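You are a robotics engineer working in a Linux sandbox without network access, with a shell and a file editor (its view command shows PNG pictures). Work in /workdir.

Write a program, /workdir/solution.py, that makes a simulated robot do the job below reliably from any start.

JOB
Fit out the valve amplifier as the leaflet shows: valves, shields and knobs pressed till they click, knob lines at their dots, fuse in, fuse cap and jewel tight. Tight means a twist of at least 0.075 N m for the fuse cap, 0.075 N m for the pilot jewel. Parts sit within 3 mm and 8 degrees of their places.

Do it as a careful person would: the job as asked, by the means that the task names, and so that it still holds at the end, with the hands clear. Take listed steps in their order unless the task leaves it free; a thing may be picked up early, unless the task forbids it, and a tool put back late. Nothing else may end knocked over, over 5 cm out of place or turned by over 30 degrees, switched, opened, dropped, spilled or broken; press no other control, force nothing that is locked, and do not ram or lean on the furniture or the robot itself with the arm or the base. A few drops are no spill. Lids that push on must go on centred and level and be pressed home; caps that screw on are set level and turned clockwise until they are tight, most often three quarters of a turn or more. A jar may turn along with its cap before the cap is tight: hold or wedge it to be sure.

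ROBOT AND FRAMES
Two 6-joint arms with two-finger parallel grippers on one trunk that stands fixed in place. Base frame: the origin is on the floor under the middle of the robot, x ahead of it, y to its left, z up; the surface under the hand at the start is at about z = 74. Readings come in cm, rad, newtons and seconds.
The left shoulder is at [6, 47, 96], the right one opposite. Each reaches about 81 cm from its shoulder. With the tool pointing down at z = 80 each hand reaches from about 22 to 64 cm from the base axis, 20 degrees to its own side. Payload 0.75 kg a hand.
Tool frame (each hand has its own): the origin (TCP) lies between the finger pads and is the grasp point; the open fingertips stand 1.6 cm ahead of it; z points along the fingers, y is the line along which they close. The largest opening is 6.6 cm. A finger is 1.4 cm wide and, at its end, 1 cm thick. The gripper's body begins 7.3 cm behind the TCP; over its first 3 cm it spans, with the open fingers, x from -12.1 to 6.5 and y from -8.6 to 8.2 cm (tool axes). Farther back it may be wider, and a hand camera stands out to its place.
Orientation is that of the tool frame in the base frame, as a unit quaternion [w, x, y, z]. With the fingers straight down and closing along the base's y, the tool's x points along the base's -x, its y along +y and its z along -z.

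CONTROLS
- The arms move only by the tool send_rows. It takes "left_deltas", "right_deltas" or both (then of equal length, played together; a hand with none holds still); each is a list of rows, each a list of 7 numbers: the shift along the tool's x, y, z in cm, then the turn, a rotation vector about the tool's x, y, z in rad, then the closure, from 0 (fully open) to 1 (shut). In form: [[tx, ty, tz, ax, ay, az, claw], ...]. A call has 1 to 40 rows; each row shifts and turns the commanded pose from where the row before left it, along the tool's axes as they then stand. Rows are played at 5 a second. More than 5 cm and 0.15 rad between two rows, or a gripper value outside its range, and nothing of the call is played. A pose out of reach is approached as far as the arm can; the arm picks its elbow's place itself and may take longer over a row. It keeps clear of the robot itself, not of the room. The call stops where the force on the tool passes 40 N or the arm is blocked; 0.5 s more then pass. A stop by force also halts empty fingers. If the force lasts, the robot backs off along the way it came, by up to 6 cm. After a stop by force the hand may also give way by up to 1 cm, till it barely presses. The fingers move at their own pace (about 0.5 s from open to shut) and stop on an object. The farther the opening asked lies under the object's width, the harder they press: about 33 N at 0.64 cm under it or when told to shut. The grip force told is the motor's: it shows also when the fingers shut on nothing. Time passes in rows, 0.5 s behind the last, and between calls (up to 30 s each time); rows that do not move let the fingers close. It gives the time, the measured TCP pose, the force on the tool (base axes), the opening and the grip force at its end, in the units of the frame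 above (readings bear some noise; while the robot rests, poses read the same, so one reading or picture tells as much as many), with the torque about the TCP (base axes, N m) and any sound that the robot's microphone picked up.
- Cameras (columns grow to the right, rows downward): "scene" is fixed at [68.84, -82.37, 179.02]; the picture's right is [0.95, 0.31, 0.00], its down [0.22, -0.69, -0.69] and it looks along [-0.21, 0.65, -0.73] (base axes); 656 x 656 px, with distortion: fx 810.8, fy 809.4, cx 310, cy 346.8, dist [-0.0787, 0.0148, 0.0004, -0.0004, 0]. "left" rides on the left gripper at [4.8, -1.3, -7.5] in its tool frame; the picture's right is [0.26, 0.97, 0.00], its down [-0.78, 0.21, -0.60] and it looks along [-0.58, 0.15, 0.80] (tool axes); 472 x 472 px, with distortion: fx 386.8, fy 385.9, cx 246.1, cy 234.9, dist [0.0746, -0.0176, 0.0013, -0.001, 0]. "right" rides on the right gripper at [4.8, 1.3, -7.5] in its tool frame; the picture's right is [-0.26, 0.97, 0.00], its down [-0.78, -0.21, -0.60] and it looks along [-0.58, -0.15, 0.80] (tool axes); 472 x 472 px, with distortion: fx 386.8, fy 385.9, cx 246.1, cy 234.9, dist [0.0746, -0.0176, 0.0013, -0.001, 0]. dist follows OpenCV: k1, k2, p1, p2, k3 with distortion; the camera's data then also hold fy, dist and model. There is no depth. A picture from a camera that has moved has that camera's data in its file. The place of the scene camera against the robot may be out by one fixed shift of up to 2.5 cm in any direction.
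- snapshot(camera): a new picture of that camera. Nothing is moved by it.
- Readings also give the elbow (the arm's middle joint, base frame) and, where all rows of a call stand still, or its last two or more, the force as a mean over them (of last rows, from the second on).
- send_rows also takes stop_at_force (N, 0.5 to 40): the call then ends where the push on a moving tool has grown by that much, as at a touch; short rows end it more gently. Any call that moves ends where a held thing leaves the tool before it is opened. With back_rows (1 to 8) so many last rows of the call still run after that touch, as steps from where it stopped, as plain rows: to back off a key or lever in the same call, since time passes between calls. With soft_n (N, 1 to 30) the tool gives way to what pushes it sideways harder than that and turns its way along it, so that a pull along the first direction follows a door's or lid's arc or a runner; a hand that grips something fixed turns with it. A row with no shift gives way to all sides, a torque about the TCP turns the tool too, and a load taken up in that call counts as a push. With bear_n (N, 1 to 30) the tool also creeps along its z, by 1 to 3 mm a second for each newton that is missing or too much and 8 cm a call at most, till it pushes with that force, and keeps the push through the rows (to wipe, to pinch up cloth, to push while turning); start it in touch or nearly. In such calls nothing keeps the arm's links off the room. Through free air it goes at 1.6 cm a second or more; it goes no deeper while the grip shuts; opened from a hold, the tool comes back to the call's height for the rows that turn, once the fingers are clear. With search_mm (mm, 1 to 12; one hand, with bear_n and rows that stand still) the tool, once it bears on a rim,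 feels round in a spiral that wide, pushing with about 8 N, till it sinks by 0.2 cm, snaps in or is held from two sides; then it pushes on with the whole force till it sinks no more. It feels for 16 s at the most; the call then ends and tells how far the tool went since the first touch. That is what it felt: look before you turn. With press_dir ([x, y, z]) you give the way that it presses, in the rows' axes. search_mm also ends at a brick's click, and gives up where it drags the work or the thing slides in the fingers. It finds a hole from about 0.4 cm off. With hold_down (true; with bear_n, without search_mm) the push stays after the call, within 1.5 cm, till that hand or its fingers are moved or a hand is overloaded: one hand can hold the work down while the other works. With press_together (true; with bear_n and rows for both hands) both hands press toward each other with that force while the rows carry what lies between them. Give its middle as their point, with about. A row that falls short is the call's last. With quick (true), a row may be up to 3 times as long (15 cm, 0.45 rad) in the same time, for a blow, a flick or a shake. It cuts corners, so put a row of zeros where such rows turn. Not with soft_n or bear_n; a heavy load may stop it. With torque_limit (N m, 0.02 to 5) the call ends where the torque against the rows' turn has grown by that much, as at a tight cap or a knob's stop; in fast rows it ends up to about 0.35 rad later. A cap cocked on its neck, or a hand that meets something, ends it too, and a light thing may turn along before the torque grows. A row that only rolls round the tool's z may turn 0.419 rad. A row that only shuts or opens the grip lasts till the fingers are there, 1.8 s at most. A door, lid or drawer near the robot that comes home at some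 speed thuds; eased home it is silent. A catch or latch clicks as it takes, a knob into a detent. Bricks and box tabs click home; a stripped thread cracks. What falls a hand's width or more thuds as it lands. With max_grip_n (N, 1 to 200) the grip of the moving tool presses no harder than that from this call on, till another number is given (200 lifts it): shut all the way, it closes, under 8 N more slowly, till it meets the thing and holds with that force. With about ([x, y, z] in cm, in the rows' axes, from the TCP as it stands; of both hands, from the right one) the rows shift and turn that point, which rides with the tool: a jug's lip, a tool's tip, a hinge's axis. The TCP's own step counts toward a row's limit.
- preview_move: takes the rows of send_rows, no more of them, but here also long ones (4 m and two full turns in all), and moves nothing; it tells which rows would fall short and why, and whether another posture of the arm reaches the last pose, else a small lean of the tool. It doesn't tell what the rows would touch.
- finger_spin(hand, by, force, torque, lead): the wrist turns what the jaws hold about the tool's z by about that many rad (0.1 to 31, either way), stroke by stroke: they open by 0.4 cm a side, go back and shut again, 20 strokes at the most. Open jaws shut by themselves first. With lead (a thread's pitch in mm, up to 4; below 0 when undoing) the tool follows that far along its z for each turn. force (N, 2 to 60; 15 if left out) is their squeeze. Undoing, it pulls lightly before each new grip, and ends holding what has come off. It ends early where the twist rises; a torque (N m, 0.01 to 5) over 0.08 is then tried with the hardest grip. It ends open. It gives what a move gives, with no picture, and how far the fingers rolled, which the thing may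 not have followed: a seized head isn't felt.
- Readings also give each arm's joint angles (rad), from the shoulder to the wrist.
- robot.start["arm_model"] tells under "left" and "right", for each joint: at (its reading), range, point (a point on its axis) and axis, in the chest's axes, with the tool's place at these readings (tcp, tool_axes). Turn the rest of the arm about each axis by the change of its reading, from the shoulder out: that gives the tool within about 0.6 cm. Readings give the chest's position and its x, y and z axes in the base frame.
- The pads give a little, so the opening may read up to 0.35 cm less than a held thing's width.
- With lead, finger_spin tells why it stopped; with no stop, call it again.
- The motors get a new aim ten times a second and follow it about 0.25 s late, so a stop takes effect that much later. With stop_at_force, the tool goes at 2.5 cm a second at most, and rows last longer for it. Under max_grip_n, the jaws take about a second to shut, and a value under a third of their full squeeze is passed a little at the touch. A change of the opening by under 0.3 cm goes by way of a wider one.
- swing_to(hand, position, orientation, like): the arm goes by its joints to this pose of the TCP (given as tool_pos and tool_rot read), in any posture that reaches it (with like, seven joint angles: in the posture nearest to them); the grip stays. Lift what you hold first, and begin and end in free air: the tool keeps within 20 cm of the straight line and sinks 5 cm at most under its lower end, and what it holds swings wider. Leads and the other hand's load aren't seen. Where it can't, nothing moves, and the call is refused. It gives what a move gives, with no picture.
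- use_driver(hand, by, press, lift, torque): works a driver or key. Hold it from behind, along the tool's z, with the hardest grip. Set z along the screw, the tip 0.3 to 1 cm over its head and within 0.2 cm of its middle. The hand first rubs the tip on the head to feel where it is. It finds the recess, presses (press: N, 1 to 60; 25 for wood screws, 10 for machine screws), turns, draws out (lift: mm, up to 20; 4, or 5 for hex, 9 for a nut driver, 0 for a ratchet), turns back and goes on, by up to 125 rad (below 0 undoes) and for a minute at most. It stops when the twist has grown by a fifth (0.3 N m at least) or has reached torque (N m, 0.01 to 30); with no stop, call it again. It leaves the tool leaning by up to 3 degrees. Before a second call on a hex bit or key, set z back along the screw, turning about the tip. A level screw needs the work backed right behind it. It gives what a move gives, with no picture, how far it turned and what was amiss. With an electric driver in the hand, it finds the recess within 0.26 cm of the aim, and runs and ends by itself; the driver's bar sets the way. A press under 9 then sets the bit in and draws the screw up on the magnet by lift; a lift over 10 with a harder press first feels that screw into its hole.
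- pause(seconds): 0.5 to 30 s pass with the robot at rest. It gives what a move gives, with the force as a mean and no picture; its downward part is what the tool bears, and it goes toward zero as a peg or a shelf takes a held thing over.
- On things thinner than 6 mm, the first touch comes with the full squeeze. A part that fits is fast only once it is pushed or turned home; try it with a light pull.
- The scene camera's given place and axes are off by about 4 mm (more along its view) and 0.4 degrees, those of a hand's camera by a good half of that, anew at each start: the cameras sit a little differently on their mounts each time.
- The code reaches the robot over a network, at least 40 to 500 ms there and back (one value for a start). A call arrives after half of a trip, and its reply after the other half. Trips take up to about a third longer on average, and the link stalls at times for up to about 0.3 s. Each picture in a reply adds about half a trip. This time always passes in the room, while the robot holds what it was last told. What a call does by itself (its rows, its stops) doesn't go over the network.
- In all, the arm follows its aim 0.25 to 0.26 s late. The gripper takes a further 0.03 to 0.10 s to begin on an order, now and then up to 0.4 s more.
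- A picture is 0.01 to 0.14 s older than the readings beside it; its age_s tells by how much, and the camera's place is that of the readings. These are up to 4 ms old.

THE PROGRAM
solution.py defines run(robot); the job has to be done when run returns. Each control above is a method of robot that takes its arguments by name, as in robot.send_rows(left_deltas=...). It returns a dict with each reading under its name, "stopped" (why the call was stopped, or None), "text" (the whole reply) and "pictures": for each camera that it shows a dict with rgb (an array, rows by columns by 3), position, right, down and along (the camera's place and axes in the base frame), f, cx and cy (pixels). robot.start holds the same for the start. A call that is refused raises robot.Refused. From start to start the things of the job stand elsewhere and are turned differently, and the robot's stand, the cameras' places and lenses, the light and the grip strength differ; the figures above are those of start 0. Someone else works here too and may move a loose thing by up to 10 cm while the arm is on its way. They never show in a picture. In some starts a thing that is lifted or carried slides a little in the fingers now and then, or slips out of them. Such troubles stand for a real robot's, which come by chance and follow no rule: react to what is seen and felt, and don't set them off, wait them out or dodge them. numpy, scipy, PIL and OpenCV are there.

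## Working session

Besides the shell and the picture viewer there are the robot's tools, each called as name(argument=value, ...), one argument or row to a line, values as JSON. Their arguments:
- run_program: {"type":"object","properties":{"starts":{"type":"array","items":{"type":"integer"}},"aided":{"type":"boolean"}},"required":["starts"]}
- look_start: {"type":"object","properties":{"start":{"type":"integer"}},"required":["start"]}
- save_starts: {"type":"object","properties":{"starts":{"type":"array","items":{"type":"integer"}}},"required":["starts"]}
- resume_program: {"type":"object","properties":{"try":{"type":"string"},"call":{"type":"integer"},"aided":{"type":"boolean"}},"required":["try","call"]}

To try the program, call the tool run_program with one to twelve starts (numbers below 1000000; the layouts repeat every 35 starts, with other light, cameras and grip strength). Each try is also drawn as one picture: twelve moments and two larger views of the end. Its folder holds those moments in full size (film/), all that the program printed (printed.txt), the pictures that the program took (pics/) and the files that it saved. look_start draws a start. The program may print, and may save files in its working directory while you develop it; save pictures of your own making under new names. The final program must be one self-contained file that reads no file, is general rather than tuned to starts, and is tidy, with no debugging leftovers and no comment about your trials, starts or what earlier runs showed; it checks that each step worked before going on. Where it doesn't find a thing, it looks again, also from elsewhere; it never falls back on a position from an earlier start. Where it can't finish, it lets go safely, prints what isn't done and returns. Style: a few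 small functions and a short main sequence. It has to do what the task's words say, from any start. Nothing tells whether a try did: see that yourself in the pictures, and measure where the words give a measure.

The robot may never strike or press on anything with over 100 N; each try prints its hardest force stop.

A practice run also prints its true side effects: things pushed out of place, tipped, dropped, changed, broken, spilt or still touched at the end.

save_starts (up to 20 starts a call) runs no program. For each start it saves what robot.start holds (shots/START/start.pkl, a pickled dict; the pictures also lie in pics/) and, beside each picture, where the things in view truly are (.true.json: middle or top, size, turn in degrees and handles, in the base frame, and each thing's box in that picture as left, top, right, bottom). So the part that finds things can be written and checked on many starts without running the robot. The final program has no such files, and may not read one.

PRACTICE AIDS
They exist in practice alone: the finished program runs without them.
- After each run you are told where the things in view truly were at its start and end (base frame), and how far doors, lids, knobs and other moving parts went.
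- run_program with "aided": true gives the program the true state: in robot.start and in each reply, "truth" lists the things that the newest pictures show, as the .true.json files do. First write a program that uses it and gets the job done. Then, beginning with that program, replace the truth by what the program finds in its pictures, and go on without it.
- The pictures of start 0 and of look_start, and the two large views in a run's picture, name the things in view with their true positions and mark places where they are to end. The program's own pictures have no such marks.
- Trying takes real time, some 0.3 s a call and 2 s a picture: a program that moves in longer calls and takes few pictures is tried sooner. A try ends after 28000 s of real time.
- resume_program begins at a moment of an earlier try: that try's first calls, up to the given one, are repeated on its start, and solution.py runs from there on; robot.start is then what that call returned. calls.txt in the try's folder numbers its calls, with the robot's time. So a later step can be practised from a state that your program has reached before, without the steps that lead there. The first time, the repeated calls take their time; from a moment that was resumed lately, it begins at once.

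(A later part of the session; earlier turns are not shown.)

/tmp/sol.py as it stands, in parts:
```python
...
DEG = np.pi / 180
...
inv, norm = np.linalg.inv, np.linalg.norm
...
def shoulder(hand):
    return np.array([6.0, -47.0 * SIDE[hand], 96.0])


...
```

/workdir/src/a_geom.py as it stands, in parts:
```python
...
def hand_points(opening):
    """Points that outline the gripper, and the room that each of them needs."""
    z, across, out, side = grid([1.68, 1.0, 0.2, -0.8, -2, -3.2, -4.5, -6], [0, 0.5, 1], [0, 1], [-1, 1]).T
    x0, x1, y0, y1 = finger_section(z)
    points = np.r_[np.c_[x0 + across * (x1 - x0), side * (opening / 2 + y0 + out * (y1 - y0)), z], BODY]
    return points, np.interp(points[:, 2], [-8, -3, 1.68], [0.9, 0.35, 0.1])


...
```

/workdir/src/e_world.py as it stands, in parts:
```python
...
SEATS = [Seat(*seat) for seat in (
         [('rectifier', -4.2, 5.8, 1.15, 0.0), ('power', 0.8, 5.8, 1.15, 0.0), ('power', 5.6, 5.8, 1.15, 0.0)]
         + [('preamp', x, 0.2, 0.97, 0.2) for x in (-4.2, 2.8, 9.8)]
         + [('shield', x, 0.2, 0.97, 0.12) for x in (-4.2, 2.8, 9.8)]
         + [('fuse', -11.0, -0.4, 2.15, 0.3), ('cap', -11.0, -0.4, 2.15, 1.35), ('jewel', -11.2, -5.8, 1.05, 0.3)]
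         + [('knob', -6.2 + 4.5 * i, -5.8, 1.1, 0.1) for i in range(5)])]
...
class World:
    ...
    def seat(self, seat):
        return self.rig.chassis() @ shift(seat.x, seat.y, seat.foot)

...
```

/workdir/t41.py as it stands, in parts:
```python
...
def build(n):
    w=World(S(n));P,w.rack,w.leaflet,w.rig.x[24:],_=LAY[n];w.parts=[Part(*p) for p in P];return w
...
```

```bash
cd /workdir && cat src/k_seat.py src/m_main.py; cat x_dev.py e15.py mk.sh ed.py
```

```text
# ---------------------------------------------------------------- fitting the parts

PUSHES = {'rectifier': (9, 21), 'power': (9, 21), 'preamp': (12, 21), 'shield': (6, 15), 'knob': (6, 15)}  # N
SPOTS = grid(*[np.arange(-12, 13) * 0.03] * 2, [0])  # where a seat may be, about where it is thought to be


def knob_line(view, pose):
    """The angle from a knob's y axis to the line on its top, and how clear the line is."""
    angle, radius = grid(np.arange(-180, 180) * DEG, np.linspace(0.3, 0.85, 8)).T
    points = place(pose, np.c_[-radius * np.sin(angle), radius * np.cos(angle), 0 * angle + SHAPES['knob'].height])
    u, v = view.pixels(points).T
    grey = np.log(map_coordinates(view.rgb.mean(2), [v, u], order=1) + 5).reshape(360, -1)
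    dark = np.median(np.minimum(np.roll(grey, 25, 0), np.roll(grey, -25, 0)) - grey, axis=1)
    dark = gaussian_filter1d(dark, 5, mode='wrap')
    return (dark.argmax() - 180) * DEG, dark.max()


def entry_yaw(world, arm, seat):
    """The yaw at which the held part goes on: a knob's line toward its dot, a screw ready for its first stroke."""
    yaw = best_yaw(world, arm, arm.part, world.seat(seat), arm.hold, True)
    if seat.kind != 'knob':
        return yaw @ turn('z', STROKE / 2 * (seat.kind in SCREWED))
    view, _ = hover(world, arm, world.seat(seat) @ yaw, 3.0)
    line, clear = knob_line(view, view.pose @ inv(view.eye) @ arm.hold)
    LOG('line', line / DEG, round(clear, 2))  #DBG
    arm.hold = arm.hold @ turn('z', line)
    return best_yaw(world, arm, arm.part, world.seat(seat), arm.hold, True, (clear > 0.4) * abs(wrap(ANGLES)))


def stroke(arm, axis, tool, start, end, force=0.0, **options):
    """Turn a tool pose about an upright axis from one angle to another; False if the hand was stopped."""
    angles = np.linspace(start, end, 2 + int(abs(end - start) / 0.1))[1:]
    path = arm.joints(axis @ turn('z', angles) @ inv(axis) @ tool)
    return arm.follow([q + arm.push(q, force) for q in path], 1.5, False, **options)


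def thread_caught(arm, axis):
    """Give a cap its first stroke and try it with a light pull."""
    stroke(arm, axis, arm.pose, 0.0, -STROKE, 3.0)
    aim, height = arm.aim, arm.pose[2, 3]
    arm.send([arm.joints(shift(z=0.4) @ arm.pose) + arm.lag[0] * (np.arange(6) == 1) - arm.push(arm.q, 3.0)], 2)
    risen = arm.pose[2, 3] - height
    LOG('pull %.2f' % risen)  #DBG
    arm.send([aim])
    return risen < 0.25 and arm.holding


def insert(world, arm, seat):
    """Bring the held part over its seat and push it in; if it lands on the rim, try the likeliest other spot."""
    part, rim, yaw = arm.part, seat.rim - seat.foot, entry_yaw(world, arm, seat)
    over, arm.heard = SHAPES['preamp'].height + 0.2 if seat.kind == 'shield' else rim, ''
    odds, height = np.exp(-(norm(SPOTS, axis=1) / 0.19) ** 2), rim
    for k in range(24):
        if k % 8 == 0 or height < rim - 0.3:
            _, tool = hover(world, arm, world.seat(seat) @ yaw, over + 0.9)
            arm.settle(shift(z=over + 0.4) @ tool, 0.07, 3)
        spot = SPOTS[(np.exp(-(norm(SPOTS - SPOTS[:, None], axis=-1) / 0.09) ** 2) @ odds).argmax()]
        aim = shift(*spot) @ tool
        arm.line(shift(z=rim + 0.4) @ aim, 0.6)
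        arm.settle(shift(z=rim + 0.35) @ aim, 0.06, 3)
        x, y, height = lower(arm, aim, rim, *PUSHES.get(seat.kind, (3, 3)))
        LOG('peck', k, '%.0f,%.0f,%.0f' % (10 * (spot[0] + x), 10 * (spot[1] + y), 10 * height), arm.heard)  #DBG
        if arm.clicked or (seat.kind == 'fuse' and height < 0.6) or (
                seat.kind in SCREWED and height < rim - 0.15 and thread_caught(arm, world.seat(seat))):
            part.pose, part.seated = world.seat(seat), True
            return let_go(arm)
        odds *= 1 - 0.85 * np.exp(-(norm(SPOTS - spot - [x, y, 0], axis=1) / 0.08) ** 2)
        if not (arm.holding and arm.line(shift(z=rim + 0.4 - height) @ arm.pose, 0.6)):
            break
    raise Trouble(f'the {part.kind} did not go in')


def take_hold(world, part):
    """The arm that best turns a seated part, brought before it, and the tool's pose in the middle of a stroke."""
    holds = all_holds(part.kind)
    holds = holds[holds[:, 2, 2] < -0.6]
    costs = np.array([grasp_costs(world, arm, part, part.pose, holds, True, True) for arm in world.arms.values()])
    if costs.min() == np.inf:
        raise Trouble(f'no room to turn the {part.kind}')
    hand, hold, yaw = np.unravel_index(costs.argmin(), costs.shape)
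    arm, tool = list(world.arms.values())[hand], part.pose @ YAWS[yaw] @ inv(holds[hold])
    travel(world, arm, tool @ shift(z=-BACK), open_width(part))
    drift = arm.pose @ arm.rig.eye(arm.hand) @ inv(arm.look().pose)
    if not arm.line(drift @ tool):
        raise Trouble('the hand met something')
    arm.part, arm.hold, arm.heard = part, holds[hold], 'snap'
    return arm, drift @ part.pose, drift @ tool


def twist(arm, axis, tool, angle):
    """Grip a seated part and turn it by one stroke; gives the torque that it held against that."""
    now = inv(axis) @ arm.pose @ inv(tool) @ axis
    stroke(arm, axis, tool, np.arctan2(now[1, 0], now[0, 0]), -angle / 2)
    arm.settle(axis @ turn('z', -angle / 2) @ inv(axis) @ tool, 0.12, 2)
    arm.grip()
    if not arm.holding:
        raise Trouble(f'the fingers missed the {arm.part.kind}')
    before=arm.pose  #DBG
    stroke(arm, axis, tool, -angle / 2, angle / 2, 3.0, rest=2)
    torque = arm.reply[arm.hand + '_wrist_torque'][2]
    p1,q1,o1=arm.pose,arm.q,arm.opening  #DBG
    if not arm.clicked:
        lower(arm, arm.pose, 1.0, 15, 15)
    arm.grip(open_width(arm.part))
    W.tw.append('%d:%d/%d/%d%s' % (norm(gap(before, p1)[3:]) / DEG, 100*(torque - arm.reply[arm.hand + '_wrist_torque'][2]), 1000*(arm.q-q1)[5], -1000*(p1[:3,:3]@gap(p1,arm.pose)[3:])[2], '' if o1>1.5 else 'X'))  #DBG
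    return torque - arm.reply[arm.hand + '_wrist_torque'][2]


def tighten(world, part):
    arm, axis, tool = take_hold(world, part)
    torques = []
    while len(torques) < 23:
        torques.append(twist(arm, axis, tool, -STROKE))
    LOG('twists', *W.tw); W.tw = []  #DBG
    return let_go(arm)


def point_at_dot(world, part):
    views = []
    for _ in range(6):
        views = [look_at(world, part.middle, 18, views)]
        if views[0] is None:
            break
        line, clear = knob_line(views[0], fit(part.shape, part.pose, views, part.pose, [0.1, 0.1, 0.05, 0, 0, 0])[0])
        LOG('dot %.0f %.2f' % (line / DEG, clear), views[-1].labels, true_yaw(part))  #DBG
        if clear > 0.4 and abs(line) < 3.5 * DEG:
            return
        if clear > 0.4:
            arm, axis, tool = take_hold(world, part)
            count = 1 + int(abs(line) / STROKE)
            for _ in range(count):
                twist(arm, axis, tool, -line / count)
            LOG('twists', *W.tw, arm.heard); W.tw = []  #DBG
            let_go(arm)
    raise Trouble('the knob does not point at its dot')


# ---------------------------------------------------------------- the job

def explore(world):
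    views = find_chassis(world)[-1:] + calibrate(world, 'right', 5) + calibrate(world, 'left', 4)
    for x, y in ((-26, 14), (-30, 0), (-20, 20), (-26, -8)):
        views += filter(None, [look_at(world, (world.rig.chassis() @ shift(x, y, -4))[:3, 3], 30)])
    find_furniture(world, views)
    spots = bench(world, 0.33)
    survey(world, spots[spots[:, 2] < PLATE], views)


def search(world):
    """Look for missing parts, first about the place where one was last seen and then everywhere."""
    spots = bench(world, 0.33)
    if world.lost_at is not None:
        survey(world, spots[norm((spots - world.lost_at)[:, :2], axis=1) < 13])
    survey(world, spots)
    world.lost_at = None
    LOG('searched', dict(missing(world)), [(p.kind, round(p.score, 2), miss(world, p)) for p in world.parts[-2:]])  #DBG


def fetch(world, seat):
    """Get a part of the right kind into a seat, by way of other places and the other hand if need be."""
    if not world.loose(seat.kind):
        raise Trouble(f'no loose {seat.kind} was found')
    part = min(world.loose(seat.kind), key=lambda p: min(
        grasp_costs(world, arm, p, p.pose, all_holds(p.kind)).min() for arm in world.arms.values()))
    for _ in range(5):
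        arm, hold, stop = plan(world, part, seat)
        pick(world, arm, part, hold)
        if stop is None:
            insert(world, arm, seat)
            return part
        set_down(world, arm, stop)
    raise Trouble(f'the {part.kind} did not get to its seat')


def fill(world, seat):
    """Fit one part, starting afresh after a mishap; False if it can't be done."""
    part = None
    for _ in range(3):
        try:
            empty_hands(world)
            if missing(world) and (world.lost_at is not None or not world.loose(seat.kind)):
                search(world)
            part = part or fetch(world, seat)
            if seat.kind in SCREWED:
                tighten(world, part)
            if seat.kind == 'knob':
                point_at_dot(world, part)
            return True
        except Trouble as trouble:
            print(f'{trouble}; trying again')
            LOG('TROUBLE', trouble)  #DBG
            if 'no way to' in str(trouble): break  #DBG
    return False


import pickle,time,os
np.set_printoptions(linewidth=220,suppress=True,precision=2)
_f=None
def LOG(*a):
    global _f
    _f=_f or open('log.txt','w');print('[%d %.0fs]'%(W.n,time.process_time()),*a,file=_f,flush=True)
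class W:
    tw=[];n=0;T={};pics=0;last=None;world=None
    def __init__(s,r): s.r=r;s.start=r.start;s.Refused=r.Refused;s.note(r.start);pickle.dump(r.start,open('start.pkl','wb'))
    def note(s,r):
        if r.get('truth'): W.last=r['truth']
        for t in r.get('truth',[]): W.T[(t['name'],tuple(t['centre']))]=t
    def __getattr__(s,k):
        f=getattr(s.r,k)
        def g(**kw):
            r=f(**kw);W.n+=1;s.note(r)
            if r.get('stopped') and 'torque grew' not in r['stopped']: LOG('STOP',r['stopped'][:200])
            if r.get('heard'): LOG('HEARD',r['heard'])
            return r
        return g
def note_picture(a,picture,view,tag=''):
    w=W.world
    with open('pics.pk','ab') as f: pickle.dump(dict(tag=tag,h=a.hand,pic={**picture,'rgb':cv2.imencode('.png',picture['rgb'])[1]},pose=view.pose,q=view.q,x=a.rig.x.copy(),eye=view.eye,opening=a.opening,truth=W.last,n=W.n,labels=view.labels,
        held=a.part and (a.part.kind,a.hold),parts=[(p.kind,p.pose,p.seated) for p in w.parts],rack=w.rack,leaflet=w.leaflet),f)
    LOG('pic',W.pics,a.hand,view.pose[:3,3].round(0),a.q.round(1),view.labels,getattr(view,'shot',np.zeros(0)).round(1));W.pics+=1
def truth(name,near=None):
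    c=[t for t in W.T.values() if name in t['name']]
    return min(c,key=lambda t:norm(np.array(t['centre'][:2])-near[:2])) if near is not None else c
def now(name,near):
    c=[t for t in W.last or [] if name in t['name']]
    return min(c,key=lambda t:norm(np.array(t['centre'])-near)) if c else None
def dump(): pickle.dump(list(W.T.values()),open('truth.pkl','wb'))
NAME={'rectifier':'rectifier','power':'power valve','preamp':'preamp','shield':'shield','fuse':'glass fuse','cap':'fuse cap','jewel':'jewel','knob':'knob'}
def to_true(world):
    ch=truth('chassis')
    return shift(*ch[0]['centre'])@turn('z',ch[0]['yaw']*DEG)@inv(world.rig.chassis()) if ch else np.eye(4)
def miss(world,part,pose=None,local=False):
    pose=to_true(world)@(part.pose if pose is None else pose);m=(pose@shift(z=part.shape.height/2))[:3,3];t=now(NAME[part.kind],m)
    if not t or norm(m-t['centre'])>2: return None
    e=(m-t['centre'])*10
    return 'e%.0f,%.0f,%.0f'%tuple(pose[:3,:3].T@e if local else e)+' t%.0f/%s'%(np.arccos(pose[2,2].clip(-1,1))/DEG,t.get('tilt'))
def save_state(world,name):
    pickle.dump(dict(x=world.rig.x,spread=world.rig.spread,mount=world.rig.mount,rack=world.rack,leaflet=world.leaflet,parts=[(p.kind,p.pose,p.seated) for p in world.parts],T=W.T,
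        arms={h:(a.lag,a.aim,a.claw) for h,a in world.arms.items()}),open(name+'.ck','wb'));LOG('CHECKPOINT',name)
def load_state(world,f):
    d=pickle.load(open(f,'rb'));r=world.rig;r.x,r.spread,r.mount,world.rack,world.leaflet=d['x'],d['spread'],d['mount'],d['rack'],d['leaflet'];W.T.update(d['T'])
    for k,p,s in d['parts']: world.parts.append(Part(k,p));world.parts[-1].seated=s
    for h,a in world.arms.items(): a.lag,a.aim,a.claw=d['arms'][h]
def trace():
    import traceback;LOG('EXC'," ".join(l for l in traceback.format_exc().split("\n")[-9:] if "^^" not in l and "~~" not in l)[-420:])
def resumed(robot,run,name):
    robot=W(robot);here=robot.start;robot.start=pickle.load(open(f'/workdir/runs/{run}/start.pkl','rb'));pickle.dump(robot.start,open('start.pkl','wb'));W.world=world=World(robot)
    for a in world.arms.values(): a.note(here);a.heard=''
    load_state(world,f'/workdir/runs/{run}/{name}.ck');return world
def true_yaw(part):
    t,ch=now('knob',part.middle),now('chassis',part.middle)
    return 'true %d'%((t['yaw']-ch['yaw']+180)%360-180) if t and ch and norm(t['centre']-part.middle)<2 else ''
def run(robot):
    robot=W(robot);W.world=world=World(robot)
    try:
        explore(world);LOG('found',dict(missing(world)),[(p.kind[:3],round(float(p.score),2)) for p in world.parts[-4:]]);save_state(world,'s')
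        for i,seat in enumerate(SEATS):
            LOG('=====',i,seat.kind)
            if not fill(world,seat):
                LOG('FAILED');W.fails=getattr(W,'fails',0)+1
                if W.fails>1 or W.n>1500 or any(a.part for a in world.arms.values()): break
            save_state(world,'s%d'%i)
        for arm in world.arms.values(): go(world,arm,home_pose(arm.hand))
        W.last=robot.snapshot(camera='scene').get('truth');LOG('END')
    except Exception: trace()
    finally: dump()
cat src/[a-y]_*.py x_dev.py $1 > solution.py
import re
def sub(f,old,new,n=1):
    f='/workdir/src/'+f+'.py';s=open(f).read();assert s.count(old)>=1,(f,old);assert n==0 or s.count(old)==n,(f,old,s.count(old));open(f,'w').write(s.replace(old,new))
def redef(f,name,new):
    """replace a top-level function (or a method if name starts with a dot)"""
    f='/workdir/src/'+f+'.py';s=open(f).read();ind='    ' if name[0]=='.' else '';name=name.lstrip('.')
    m=re.search(r'^%sdef %s\(.*?(?=\n\n+%s[^ \n]|\n\n+[^ \n]|\n*\Z)'%(ind,name,ind),s,re.S|re.M);assert m,(f,name)
    open(f,'w').write(s[:m.start()]+new.strip('\n')+s[m.end():])
```

```bash
cd /workdir && cat pt.sh t41.py t47.py t49.py; cat mo.sh lg.py; ls runs | tail -8
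```

```text
export OMP_NUM_THREADS=1; (python t41.py "${1:-list(range(35))}[::2]" ${2:-12} > /tmp/a.txt 2>&1 &  python t41.py "${1:-list(range(35))}[1::2]" ${2:-12} > /tmp/b.txt 2>&1; wait); sort -n /tmp/a.txt /tmp/b.txt | grep -v 's $'
from t40 import *
LAY=pickle.load(open('layouts.pkl','rb'))
def build(n):
    w=World(S(n));P,w.rack,w.leaflet,w.rig.x[24:],_=LAY[n];w.parts=[Part(*p) for p in P];return w
logs=[]
def LOG(*a): logs.append(a)
import ld;ld.LOG=LOG
def trial(n,thr=7):
    w=build(n);out=[];t0=time.time()
    for i,seat in enumerate(SEATS):
        if not w.loose(seat.kind): out.append('NONE'+seat.kind);continue
        ok=False
        P=sorted(w.loose(seat.kind),key=lambda p: min(grasp_costs(w,arm,p,p.pose,all_holds(p.kind)).min() for arm in w.arms.values()))
        for part in P:
            logs.clear();at=place(inv(w.rack),part.middle[None])[0].round()[:2];tl={1:'',0:'L',-1:'I'}[round(part.pose[2,2])]
            try:
                for k in range(5):
                    arm,hold,stop=plan(w,part,seat)
                    if k==0: first=logs[-1]
                    if stop is None: break
                    part.pose=stop
                ok=stop is None
            except Trouble: pass
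            if ok: break
        if not ok: out.append('FAIL:%d%s%s%s'%(i,seat.kind[:3],tl,at))
        elif first[1]>thr: out.append('%d%s%s %s %s'%(i,seat.kind[:3],tl,first[1],first[2]))
        part.pose,part.seated=w.seat(seat),True
    print(n,'%.0fs'%(time.time()-t0),' | '.join(out),flush=True)
if __name__=='__main__':
    for n in (eval(sys.argv[1])): trial(n,float(sys.argv[2]) if len(sys.argv)>2 else 7)
from t41 import *
CASES=[(5,0,(8,22)),(7,0,(9,21)),(8,2,(8,26)),(11,2,(10,26)),(12,0,(6,21)),(14,0,(6,22)),(15,0,(16,14)),(16,0,(10,22)),(17,5,(14,8)),(20,0,(13,10)),(20,2,(2,21)),(24,2,(8,18)),(28,0,(14,22)),(29,0,(11,14)),(29,1,(-3,22)),(29,2,(-9,18)),(31,0,(9,22)),(34,2,(10,26)),(4,8,(15,7))]
def case(n,i,at):
    w=build(n);c=place(w.rack,[(*at,0)])[0];part=min(w.parts,key=lambda p:norm((p.middle-c)[:2]))
    for seat in SEATS[:i]:
        p=[p for p in w.loose(seat.kind) if p is not part]
        if p: p[0].pose,p[0].seated=w.seat(seat),True
    return w,part
def top(w,part,tool=None,op=4):
    im=np.full((330,330,3),255,np.uint8);R=inv(w.rack);px=lambda P:np.int32(place(R,P)[:,:2]*[5,-5]+[130,190])
    for into,half,rd in w.solids():
        F=inv(into)
        P=grid([-1,1],[-1,1],[-1,1])*half if not rd else np.array([[half[0]*np.cos(a),half[0]*np.sin(a),s*half[2]] for a in ANGLES for s in (-1,1)])
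        cv2.polylines(im,[cv2.convexHull(px(place(F,P)))],True,(0,0,0),1)
    cv2.circle(im,tuple(map(int,px(part.middle[None])[0])),4,(255,0,0),-1)
    for h,col in (('left',(0,150,0)),('right',(0,0,255))):
        d=unit((shoulder(h)-part.middle)*[1,1,0]);cv2.polylines(im,[px(np.array([part.middle,part.middle+d*25]))],False,col,1)
    if tool is not None:
        for u in px(place(tool,hand_points(op)[0])): cv2.circle(im,tuple(map(int,u)),1,(255,120,0),-1)
    return im
if __name__=='__main__':
    ims=[]
    for n,i,at in CASES:
        w,part=case(n,i,at);H=part.shape.height
        hs=np.arange(2.2 if part.lying else 3,H-1.2,.8)
        h,sl,mis,yaw=grid(hs,np.arange(-180,180,7.5)*DEG,np.array([0,-20,20,-40,40] if part.lying else [0])*DEG,np.arange(0,360,7.5)*DEG).T
        P=part.pose@shift(z=h);M=shift(*P[:,:3,3].T);tools=M@turn('z',mis)@inv(M)@P@turn('z',yaw)@inv(PAD@turn('y',sl-np.pi))
        ok=tools[:,2,2]<-.08;o=[];best=None
        for hand,arm in w.arms.items():
            able=ok.copy();able[able]=strain(arm.joints(tools[able]))<np.inf;T=tools[able];op=open_width(part)
            pts,need=hand_points(op);fl=(T[:,2,:3]@pts.T+T[:,2,3:]-TABLE-need).min(-1);T=T[fl>-.3];idx=np.flatnonzero(able)[fl>-.3]
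            if not len(T): o.append(hand[0]+' unreach');continue
            keep=w.parts;w.parts=[p for p in keep if p.seated];s0=w.slack(T,op);w.parts=keep;s1=w.slack(T,op,part)
            for m in sorted(set(abs(mis))):
                k=abs(mis[idx])==m
                if k.any():
                    b=np.flatnonzero(k)[s1[k].argmax()];o.append('%s m%d %.1f/%.1f(h%.1f t%d)'%(hand[0],m/DEG,s0[k].max(),s1[b],h[idx[b]],np.arccos(-T[b,2,2])/DEG))
                    if best is None or s1[b]>best[0]+.15: best=s1[b],T[b]
        print(n,part.kind[:3],'L'*int(part.lying),*o,flush=True);ims.append(label(255-top(w,part,best and best[1]),'%d %s'%(n,part.kind)))
    while len(ims)%5: ims.append(ims[0]*0)
    save(np.vstack([np.hstack(ims[i:i+5]) for i in range(0,len(ims),5)]))
from t47 import *
w,part=case(29,2,(-9,18));sp=bench(w,1.5);print(len(sp),(sp[:,2]<PLATE).sum(),((sp[:,2]<PLATE)&(norm(sp-shoulder('right'),axis=1)<76)).sum(),len(relay_poses(w,part)),w.rack[:3,3])
R=inv(w.rack);print([(p.kind[:3],place(R,p.middle[None])[0].round()[:2].tolist()) for p in w.parts if not p.seated])
for n,i in ((24,2),(24,16),(26,2),(9,2),(31,2),(11,2)):
    w=build(n);seat=SEATS[i];part=w.loose(seat.kind)[0]
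    for s in SEATS[:i]:
        p=[p for p in w.loose(s.kind) if p is not part]
        if p: p[0].pose,p[0].seated=w.seat(s),True
    H=all_holds(part.kind);T=w.seat(seat)@YAWS@inv(H)[:,None];a=w.arms['right'];ok=(strain(a.joints(T))<np.inf)&(T[...,2,2]<-.08);ok3=ok&(strain(a.joints(shift(z=3)@T))<np.inf)
    print(n,i,ok.sum(),ok3.sum())
    for op in (open_width(part),open_width(part)-.5):
        s=w.slack(T[ok3],op,part);o=np.argsort(-s)[:4];hi,yi=np.nonzero(ok3);print('  ',op,[(round(float(s[k]),1),GRIP_HEIGHTS[part.kind][hi[k]//48],-180+7.5*(hi[k]%48).item(),(yi[k]*15).item()) for k in o])
export OMP_NUM_THREADS=1; sh mk.sh $1; python mock.py $2 > /dev/null; mkdir -p runs/mock_1; cp /tmp/mock/log.txt runs/mock_1/; python lg.py mock_1 ${3:-odd} | cut -c1-${4:-400}
import sys,re,glob
for d in sorted(glob.glob('/workdir/runs/%s*'%sys.argv[1])) if '_' not in sys.argv[1] else ['/workdir/runs/'+sys.argv[1]]:
    rows=[''];n=0
    for l in open(d+'/log.txt'):
        m=re.match(r'\[(\d+) (\d+)s\] (.*)',l);t=m.group(3) if m else l.rstrip()
        if m: n,cpu=m.group(1),m.group(2)
        if re.match(r'pic |  f |CHECKP|HEARD (snap|pop)$',t): continue
        t=re.sub(r' +',' ',t).replace('. ',' ').replace('.]',']').replace('[ ','[').replace('-0 ','0 ').replace('-0]','0]').replace('-0,','0,').replace('np.float64','').replace('sight 0','S').replace('hold 0','H').replace('peck ','p').replace('route ','').replace('; the commanded pose is now the measured one','').replace(' None','')
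        if t.startswith('grip') and len(sys.argv)<4: continue
        if t.startswith('====='): rows.append('%s@%s'%(t[6:],n))
        else: rows[-1]+=' | '+t
    print('##',d[14:],n,'calls',cpu,'s')
    mode=sys.argv[2] if len(sys.argv)>2 else 'odd'
    for r in rows:
        if mode=='all' or re.search(mode if mode!='odd' else r'TROUBLE|FAILED|EXC|STOP|HEARD|p[3-9] |S\.1|H\.[01]|found \{\'',r): print(r[:1500])
034_start28
034_start29
034_start30
034_start31
034_start32
034_start33
035_start1
mock_1
```

View /workdir/start0/pics/000_scene.png

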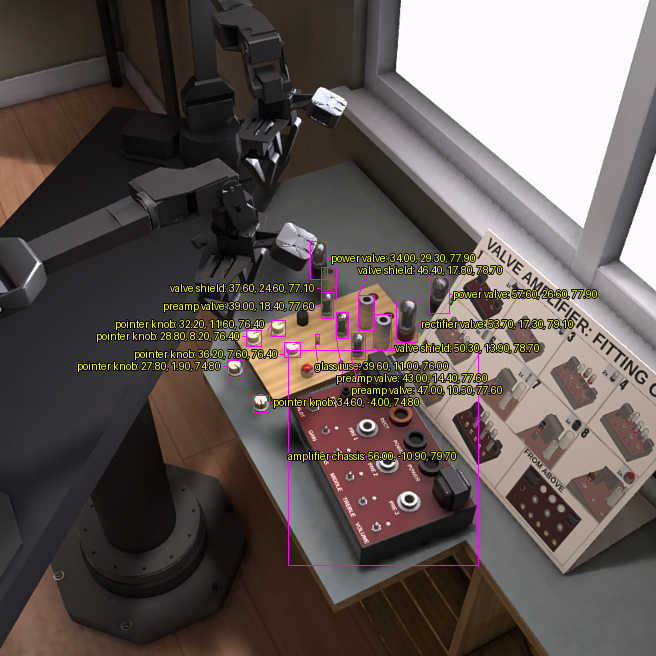

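```bash
cd /workdir && export OMP_NUM_THREADS=1 && cat t40.py | head -30; sed -i 's/\[0.9, 0.35, 0.1\]/[0.5, 0.3, 0.1]/' src/a_geom.py && cat ld.py | head -20 && time python t47.py
```

```text
from ld import *
import json
class S:
    def __init__(s,n): s.start=pickle.load(open(f'shots/{n}/start.pkl','rb'))
def things(n):
    T={}
    for f in glob.glob(f'shots/{n}/pics/*.true.json'):
        for t in json.load(open(f))['things']: T[t['name'],tuple(t['centre'])]=t
    return list(T.values())
if __name__=='__main__':
  for n in range(35):
    w=World(S(n));T=things(n);ch=[t for t in T if 'chassis' in t['name']][0];fu=[t for t in T if 'fuse' in t['name']]
    o=[]
    for h,a in w.arms.items():
        s=w.slack(a.pose[None],6.6,None,SAFE_HEIGHT)[0]
        try: find_path(w,a,home_pose(h),6.6);ok=''
        except Trouble: ok='FAIL'
        o+=[a.pose[:3,3].round(),round(float(s),1),ok]
    print(n,*o,ch['centre'][:2],ch['yaw'],[(t['centre'],t['yaw']) for t in fu],len(T))
import glob,pickle,sys,time,os
for f in sorted(glob.glob('/workdir/src/[a-y]_*.py')): exec(compile(open(f).read(),f,'exec'))
np.set_printoptions(linewidth=200,suppress=True,precision=2)
from mont import mont
def LOG(*a): print(*a,end=" ")
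def save(im,n='z'): cv2.imwrite(f'/workdir/v/{n}.png',np.clip(im,0,255).astype(np.uint8)[...,::-1] if im.ndim==3 else np.clip(im,0,255).astype(np.uint8))
KIND={'rectifier valve':'rectifier','power valve':'power','preamp valve':'preamp','valve shield':'shield','glass fuse':'fuse','fuse cap':'cap','pilot jewel':'jewel','pointer knob':'knob'}
def entries(run):
    with open(glob.glob(f'/workdir/runs/{run}*/pics.pk')[0] if '_' not in run else f'/workdir/runs/{run}/pics.pk','rb') as f:
        while 1:
            try: yield pickle.load(f)
            except Exception: return
def mkview(e):
    v=View({**e['pic'],'rgb':cv2.imdecode(e['pic']['rgb'],1)},e['pose']);v.e=e;v.hand,v.q,v.eye,v.opening,v.labels=e['h'],e['q'],e['eye'],e['opening'],e['labels'];return v
class Stub:
    def __init__(s,run): s.start=pickle.load(open(f'/workdir/runs/{run}/start.pkl','rb'))
def world_at(run,e):
    w=World(Stub(run));w.rig.x=e['x'].copy();w.rack,w.leaflet=e['rack'],e['leaflet']
    for k,p,s in e['parts']: w.parts.append(Part(k,p));w.parts[-1].seated=s
    return w
5 rec L l m0 0.3/0.3(h2.2 t15) l m20 0.7/0.3(h2.2 t16) l m40 0.7/0.4(h7.8 t45) r unreach
7 rec L l m20 -0.2/-1.3(h2.2 t55) l m40 0.2/-0.4(h4.6 t46) r unreach
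8 pow  l m0 1.5/1.5(h6.2 t59) r unreach
11 pow  l m0 1.7/1.7(h5.4 t59) r unreach
12 rec L l m0 -0.2/-0.2(h2.2 t29) l m20 0.0/-0.2(h3.0 t29) l m40 0.4/-0.1(h7.8 t45) r unreach
14 rec L l m0 -0.3/-0.3(h2.2 t23) l m20 -0.1/-0.3(h2.2 t23) l m40 0.4/-0.0(h7.8 t45) r unreach
15 rec L l m0 0.5/0.5(h3.0 t29) l m20 0.5/0.1(h3.8 t23) l m40 0.5/-0.0(h2.2 t30) r unreach
16 rec L l m0 0.7/-0.1(h5.4 t45) l m20 0.8/0.5(h4.6 t37) l m40 0.8/0.4(h3.8 t45) r unreach
17 pre  l m0 2.4/0.2(h3.8 t29) r m0 -3.3/-3.3(h3.8 t59)
20 rec  l m0 0.1/-1.4(h7.8 t59) r m0 0.6/0.6(h7.8 t45)
20 pow L l m0 -0.2/-0.2(h2.2 t23) l m20 0.0/-0.1(h5.4 t46) l m40 0.5/0.5(h2.2 t37) r unreach
24 pow  l m0 2.5/2.4(h6.2 t37) r unreach
28 rec  l m0 1.3/1.2(h7.8 t67) r unreach
29 rec  l m0 2.5/2.5(h7.0 t22) r unreach
29 pow L l m0 0.8/0.5(h2.2 t10) l m20 0.8/0.6(h2.2 t10) l m40 0.8/0.6(h2.2 t7) r unreach
29 pow  l m0 2.5/2.5(h3.8 t15) r unreach
31 rec L l m0 0.5/0.5(h3.0 t37) l m20 0.6/0.5(h2.2 t29) l m40 0.6/0.5(h2.2 t29) r unreach
34 pow  l m0 1.7/1.7(h5.4 t59) r unreach
4 shi  l m0 0.5/0.5(h4.6 t59) r m0 -2.8/-2.8(h4.6 t52)
real	0m8.515s
user	0m7.082s
sys	0m1.421s
```

View /workdir/v/z.png

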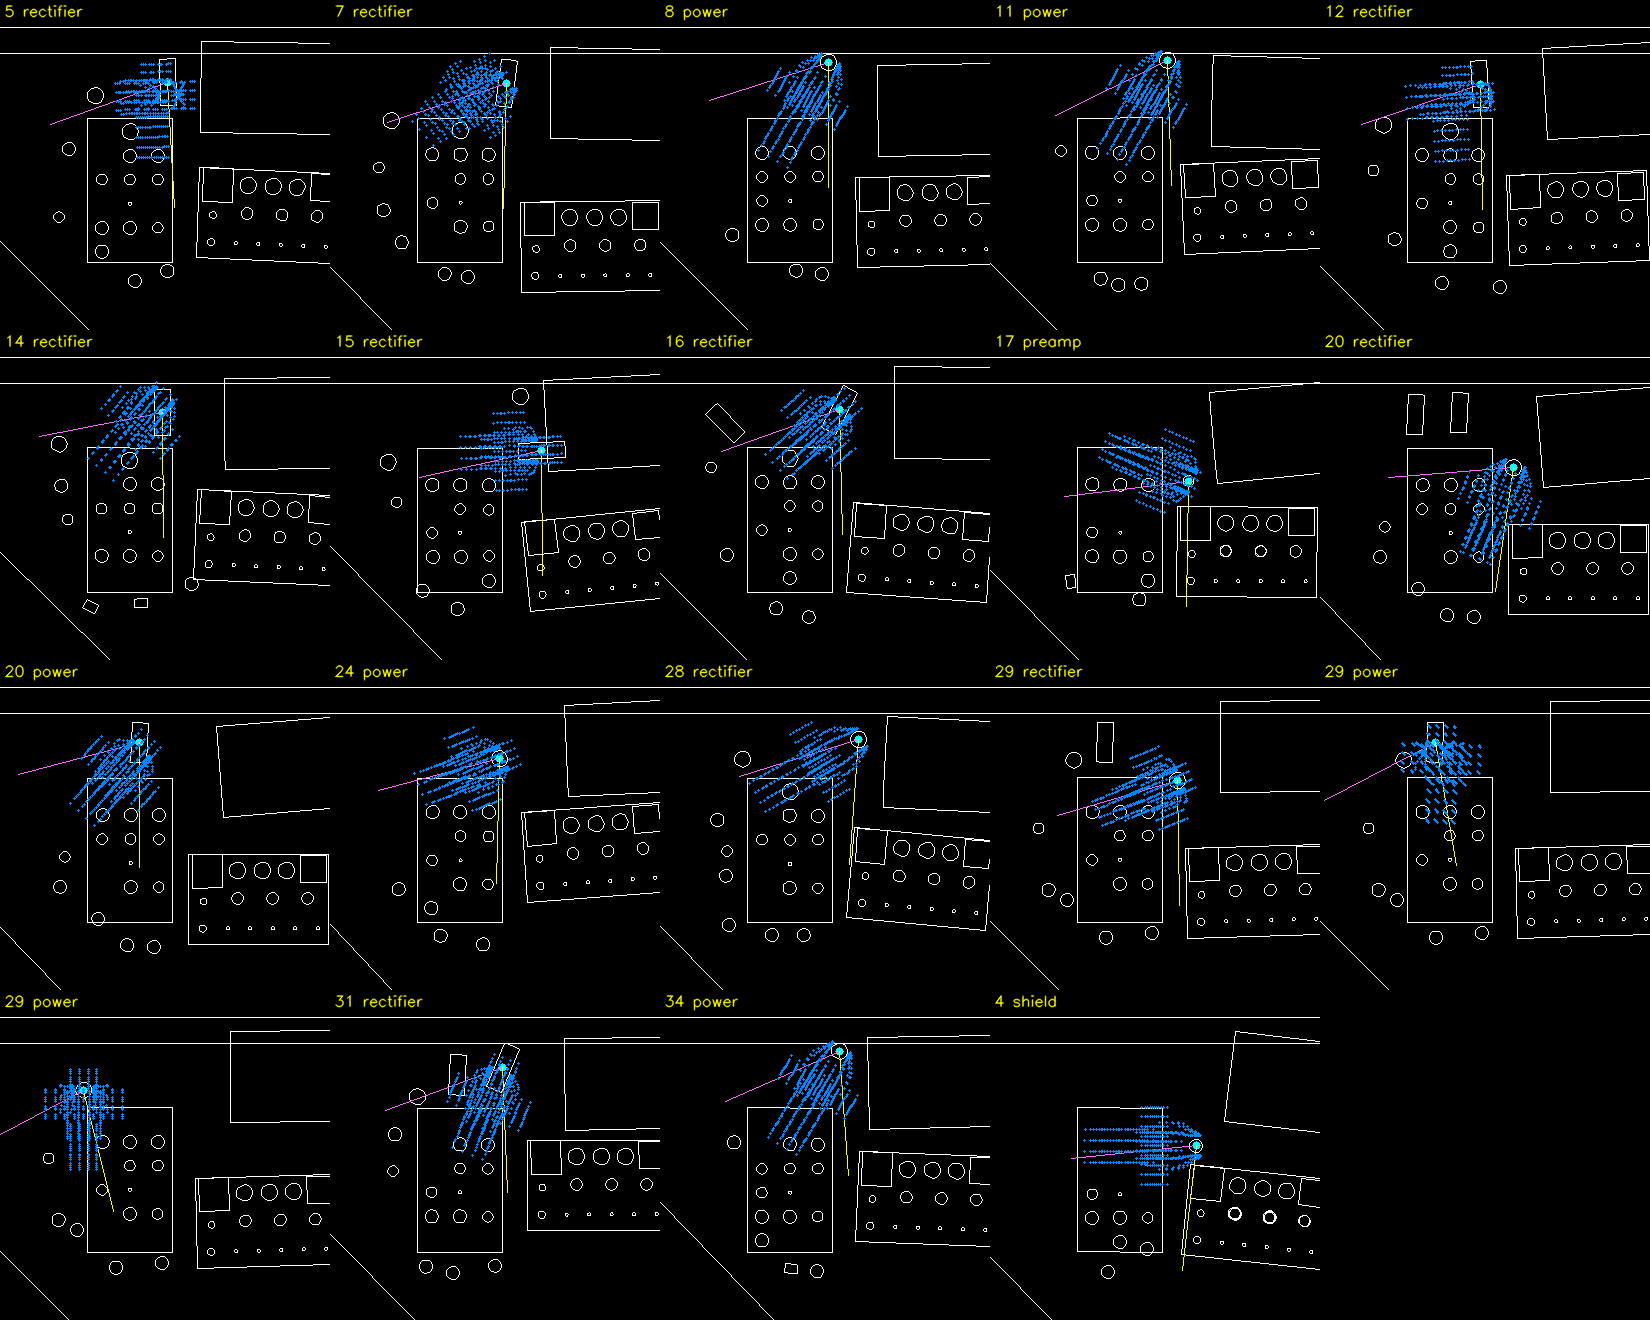

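```bash
cd /workdir && export OMP_NUM_THREADS=1 && python t49.py; python - <<'E'
import pickle,numpy as np
from t41 import *
for n in range(35):
    w=build(n);print(n,w.rack[:2,3].round(),round(float(np.arctan2(w.rack[1,0],w.rack[0,0])/DEG)),'dR %.0f dL %.0f'%tuple(norm(w.rack[:3,3]-shoulder(h)) for h in('right','left')),'seat %.0f'%norm(w.seat(SEATS[2])[:3,3]-shoulder('right')),end=' | ')
E
```

```text
1092 909 266 0 [47.47 12.44 75.6 ]
[('cap', [-6.0, -2.0]), ('fus', [-0.0, -2.0]), ('kno', [-14.0, -8.0]), ('kno', [-11.0, -10.0]), ('kno', [-3.0, -18.0]), ('kno', [-0.0, -7.0]), ('kno', [6.0, -17.0]), ('shi', [6.0, 8.0]), ('shi', [-0.0, 8.0]), ('pre', [6.0, 3.0]), ('shi', [-5.0, 8.0]), ('jew', [6.0, -7.0]), ('pre', [-0.0, 3.0]), ('pow', [-9.0, 18.0]), ('pre', [-16.0, 4.0])]
24 2 11 11
   3.96 [(-0.4, 6.1, 67.5, 75), (-0.4, 5.2, 67.5, 75), (-0.9, 6.1, 67.5, 60), (-0.9, 6.1, -60.0, 240)]
   3.46 [(-0.2, 6.1, 67.5, 75), (-0.2, 5.2, 67.5, 75), (-0.7, 6.1, -60.0, 240), (-0.8, 6.1, 67.5, 60)]
24 16 44 43
   3.0 [(0.3, 1.05, -60.0, 270), (0.3, 1.05, 67.5, 90), (0.3, 1.05, -52.5, 270), (0.2, 1.05, -45.0, 270)]
   2.5 [(0.3, 1.05, -60.0, 255), (0.3, 1.05, -60.0, 270), (0.3, 1.05, 67.5, 90), (0.3, 1.05, -52.5, 255)]
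26 2 75 74
   3.96 [(0.6, 6.1, 67.5, 105), (0.5, 6.1, 60.0, 105), (0.5, 6.1, -52.5, 285), (0.4, 6.1, 75.0, 105)]
   3.46 [(0.7, 6.1, 60.0, 105), (0.7, 6.1, -52.5, 285), (0.7, 6.1, 67.5, 105), (0.4, 6.1, 75.0, 105)]
9 2 28 28
   3.96 [(0.1, 6.1, 60.0, 90), (0.1, 6.1, 67.5, 90), (-0.0, 6.1, -60.0, 270), (-0.1, 5.2, 60.0, 90)]
   3.46 [(0.3, 6.1, 67.5, 90), (0.2, 6.1, 60.0, 90), (0.1, 6.1, -60.0, 270), (-0.0, 5.2, 60.0, 90)]
31 2 44 44
   3.96 [(0.2, 6.1, 52.5, 90), (0.1, 6.1, 60.0, 90), (0.1, 6.1, -52.5, 270), (0.1, 6.1, 67.5, 90)]
   3.46 [(0.3, 6.1, 67.5, 90), (0.2, 6.1, 52.5, 90), (0.2, 6.1, 60.0, 90), (0.1, 6.1, -52.5, 270)]
11 2 28 28
   3.96 [(0.2, 6.1, 75.0, 90), (0.1, 6.1, 67.5, 90), (-0.0, 6.1, -60.0, 270), (-0.2, 5.2, 67.5, 90)]
   3.46 [(0.4, 6.1, 75.0, 90), (0.3, 6.1, 67.5, 90), (0.1, 6.1, -60.0, 270), (-0.1, 5.2, 67.5, 90)]
0 [43. 13.] -45 dR 73 dL 54 seat 71 | 1 [42. -1.] -45 dR 61 dL 63 seat 65 | 2 [45. -5.] -45 dR 61 dL 68 seat 66 | 3 [42. 19.] -45 dR 78 dL 49 seat 74 | 4 [48.  6.] -45 dR 71 dL 63 seat 72 | 5 [45.  9.] -45 dR 71 dL 58 seat 73 | 6 [48.  5.] -46 dR 70 dL 63 seat 75 | 7 [49.  6.] -45 dR 71 dL 63 seat 69 | 8 [45.  2.] -45 dR 66 dL 63 seat 69 | 9 [48. 13.] -45 dR 76 dL 58 seat 78 | 10 [41. 13.] -44 dR 73 dL 53 seat 69 | 11 [48. 12.] -45 dR 76 dL 58 seat 78 | 12 [48.  6.] -45 dR 70 dL 63 seat 73 | 13 [42.  5.] -45 dR 67 dL 59 seat 66 | 14 [42. -2.] -46 dR 61 dL 64 seat 67 | 15 [41. 13.] -44 dR 73 dL 53 seat 70 | 16 [45.  9.] -45 dR 71 dL 58 seat 71 | 17 [45.  9.] -45 dR 71 dL 58 seat 71 | 18 [47.  6.] -44 dR 70 dL 62 seat 71 | 19 [42.  6.] -45 dR 67 dL 58 seat 65 | 20 [48. -1.] -44 dR 66 dL 67 seat 68 | 21 [45. 10.] -44 dR 71 dL 58 seat 75 | 22 [45.  9.] -44 dR 71 dL 58 seat 72 | 23 [41. 12.] -45 dR 72 dL 53 seat 73 | 24 [48.  6.] -44 dR 71 dL 62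 seat 79 | 25 [47.  5.] -45 dR 70 dL 62 seat 74 | 26 [48.  5.] -45 dR 70 dL 63 seat 76 | 27 [45.  2.] -46 dR 66 dL 63 seat 67 | 28 [48.  6.] -45 dR 71 dL 63 seat 73 | 29 [47. 12.] -45 dR 75 dL 58 seat 74 | 30 [42.  6.] -45 dR 67 dL 58 seat 70 | 31 [45.  9.] -45 dR 72 dL 58 seat 77 | 32 [42. 13.] -44 dR 73 dL 53 seat 68 | 33 [41.  5.] -44 dR 66 dL 58 seat 67 | 34 [41. 13.] -44 dR 73 dL 53 seat 73 | 
```

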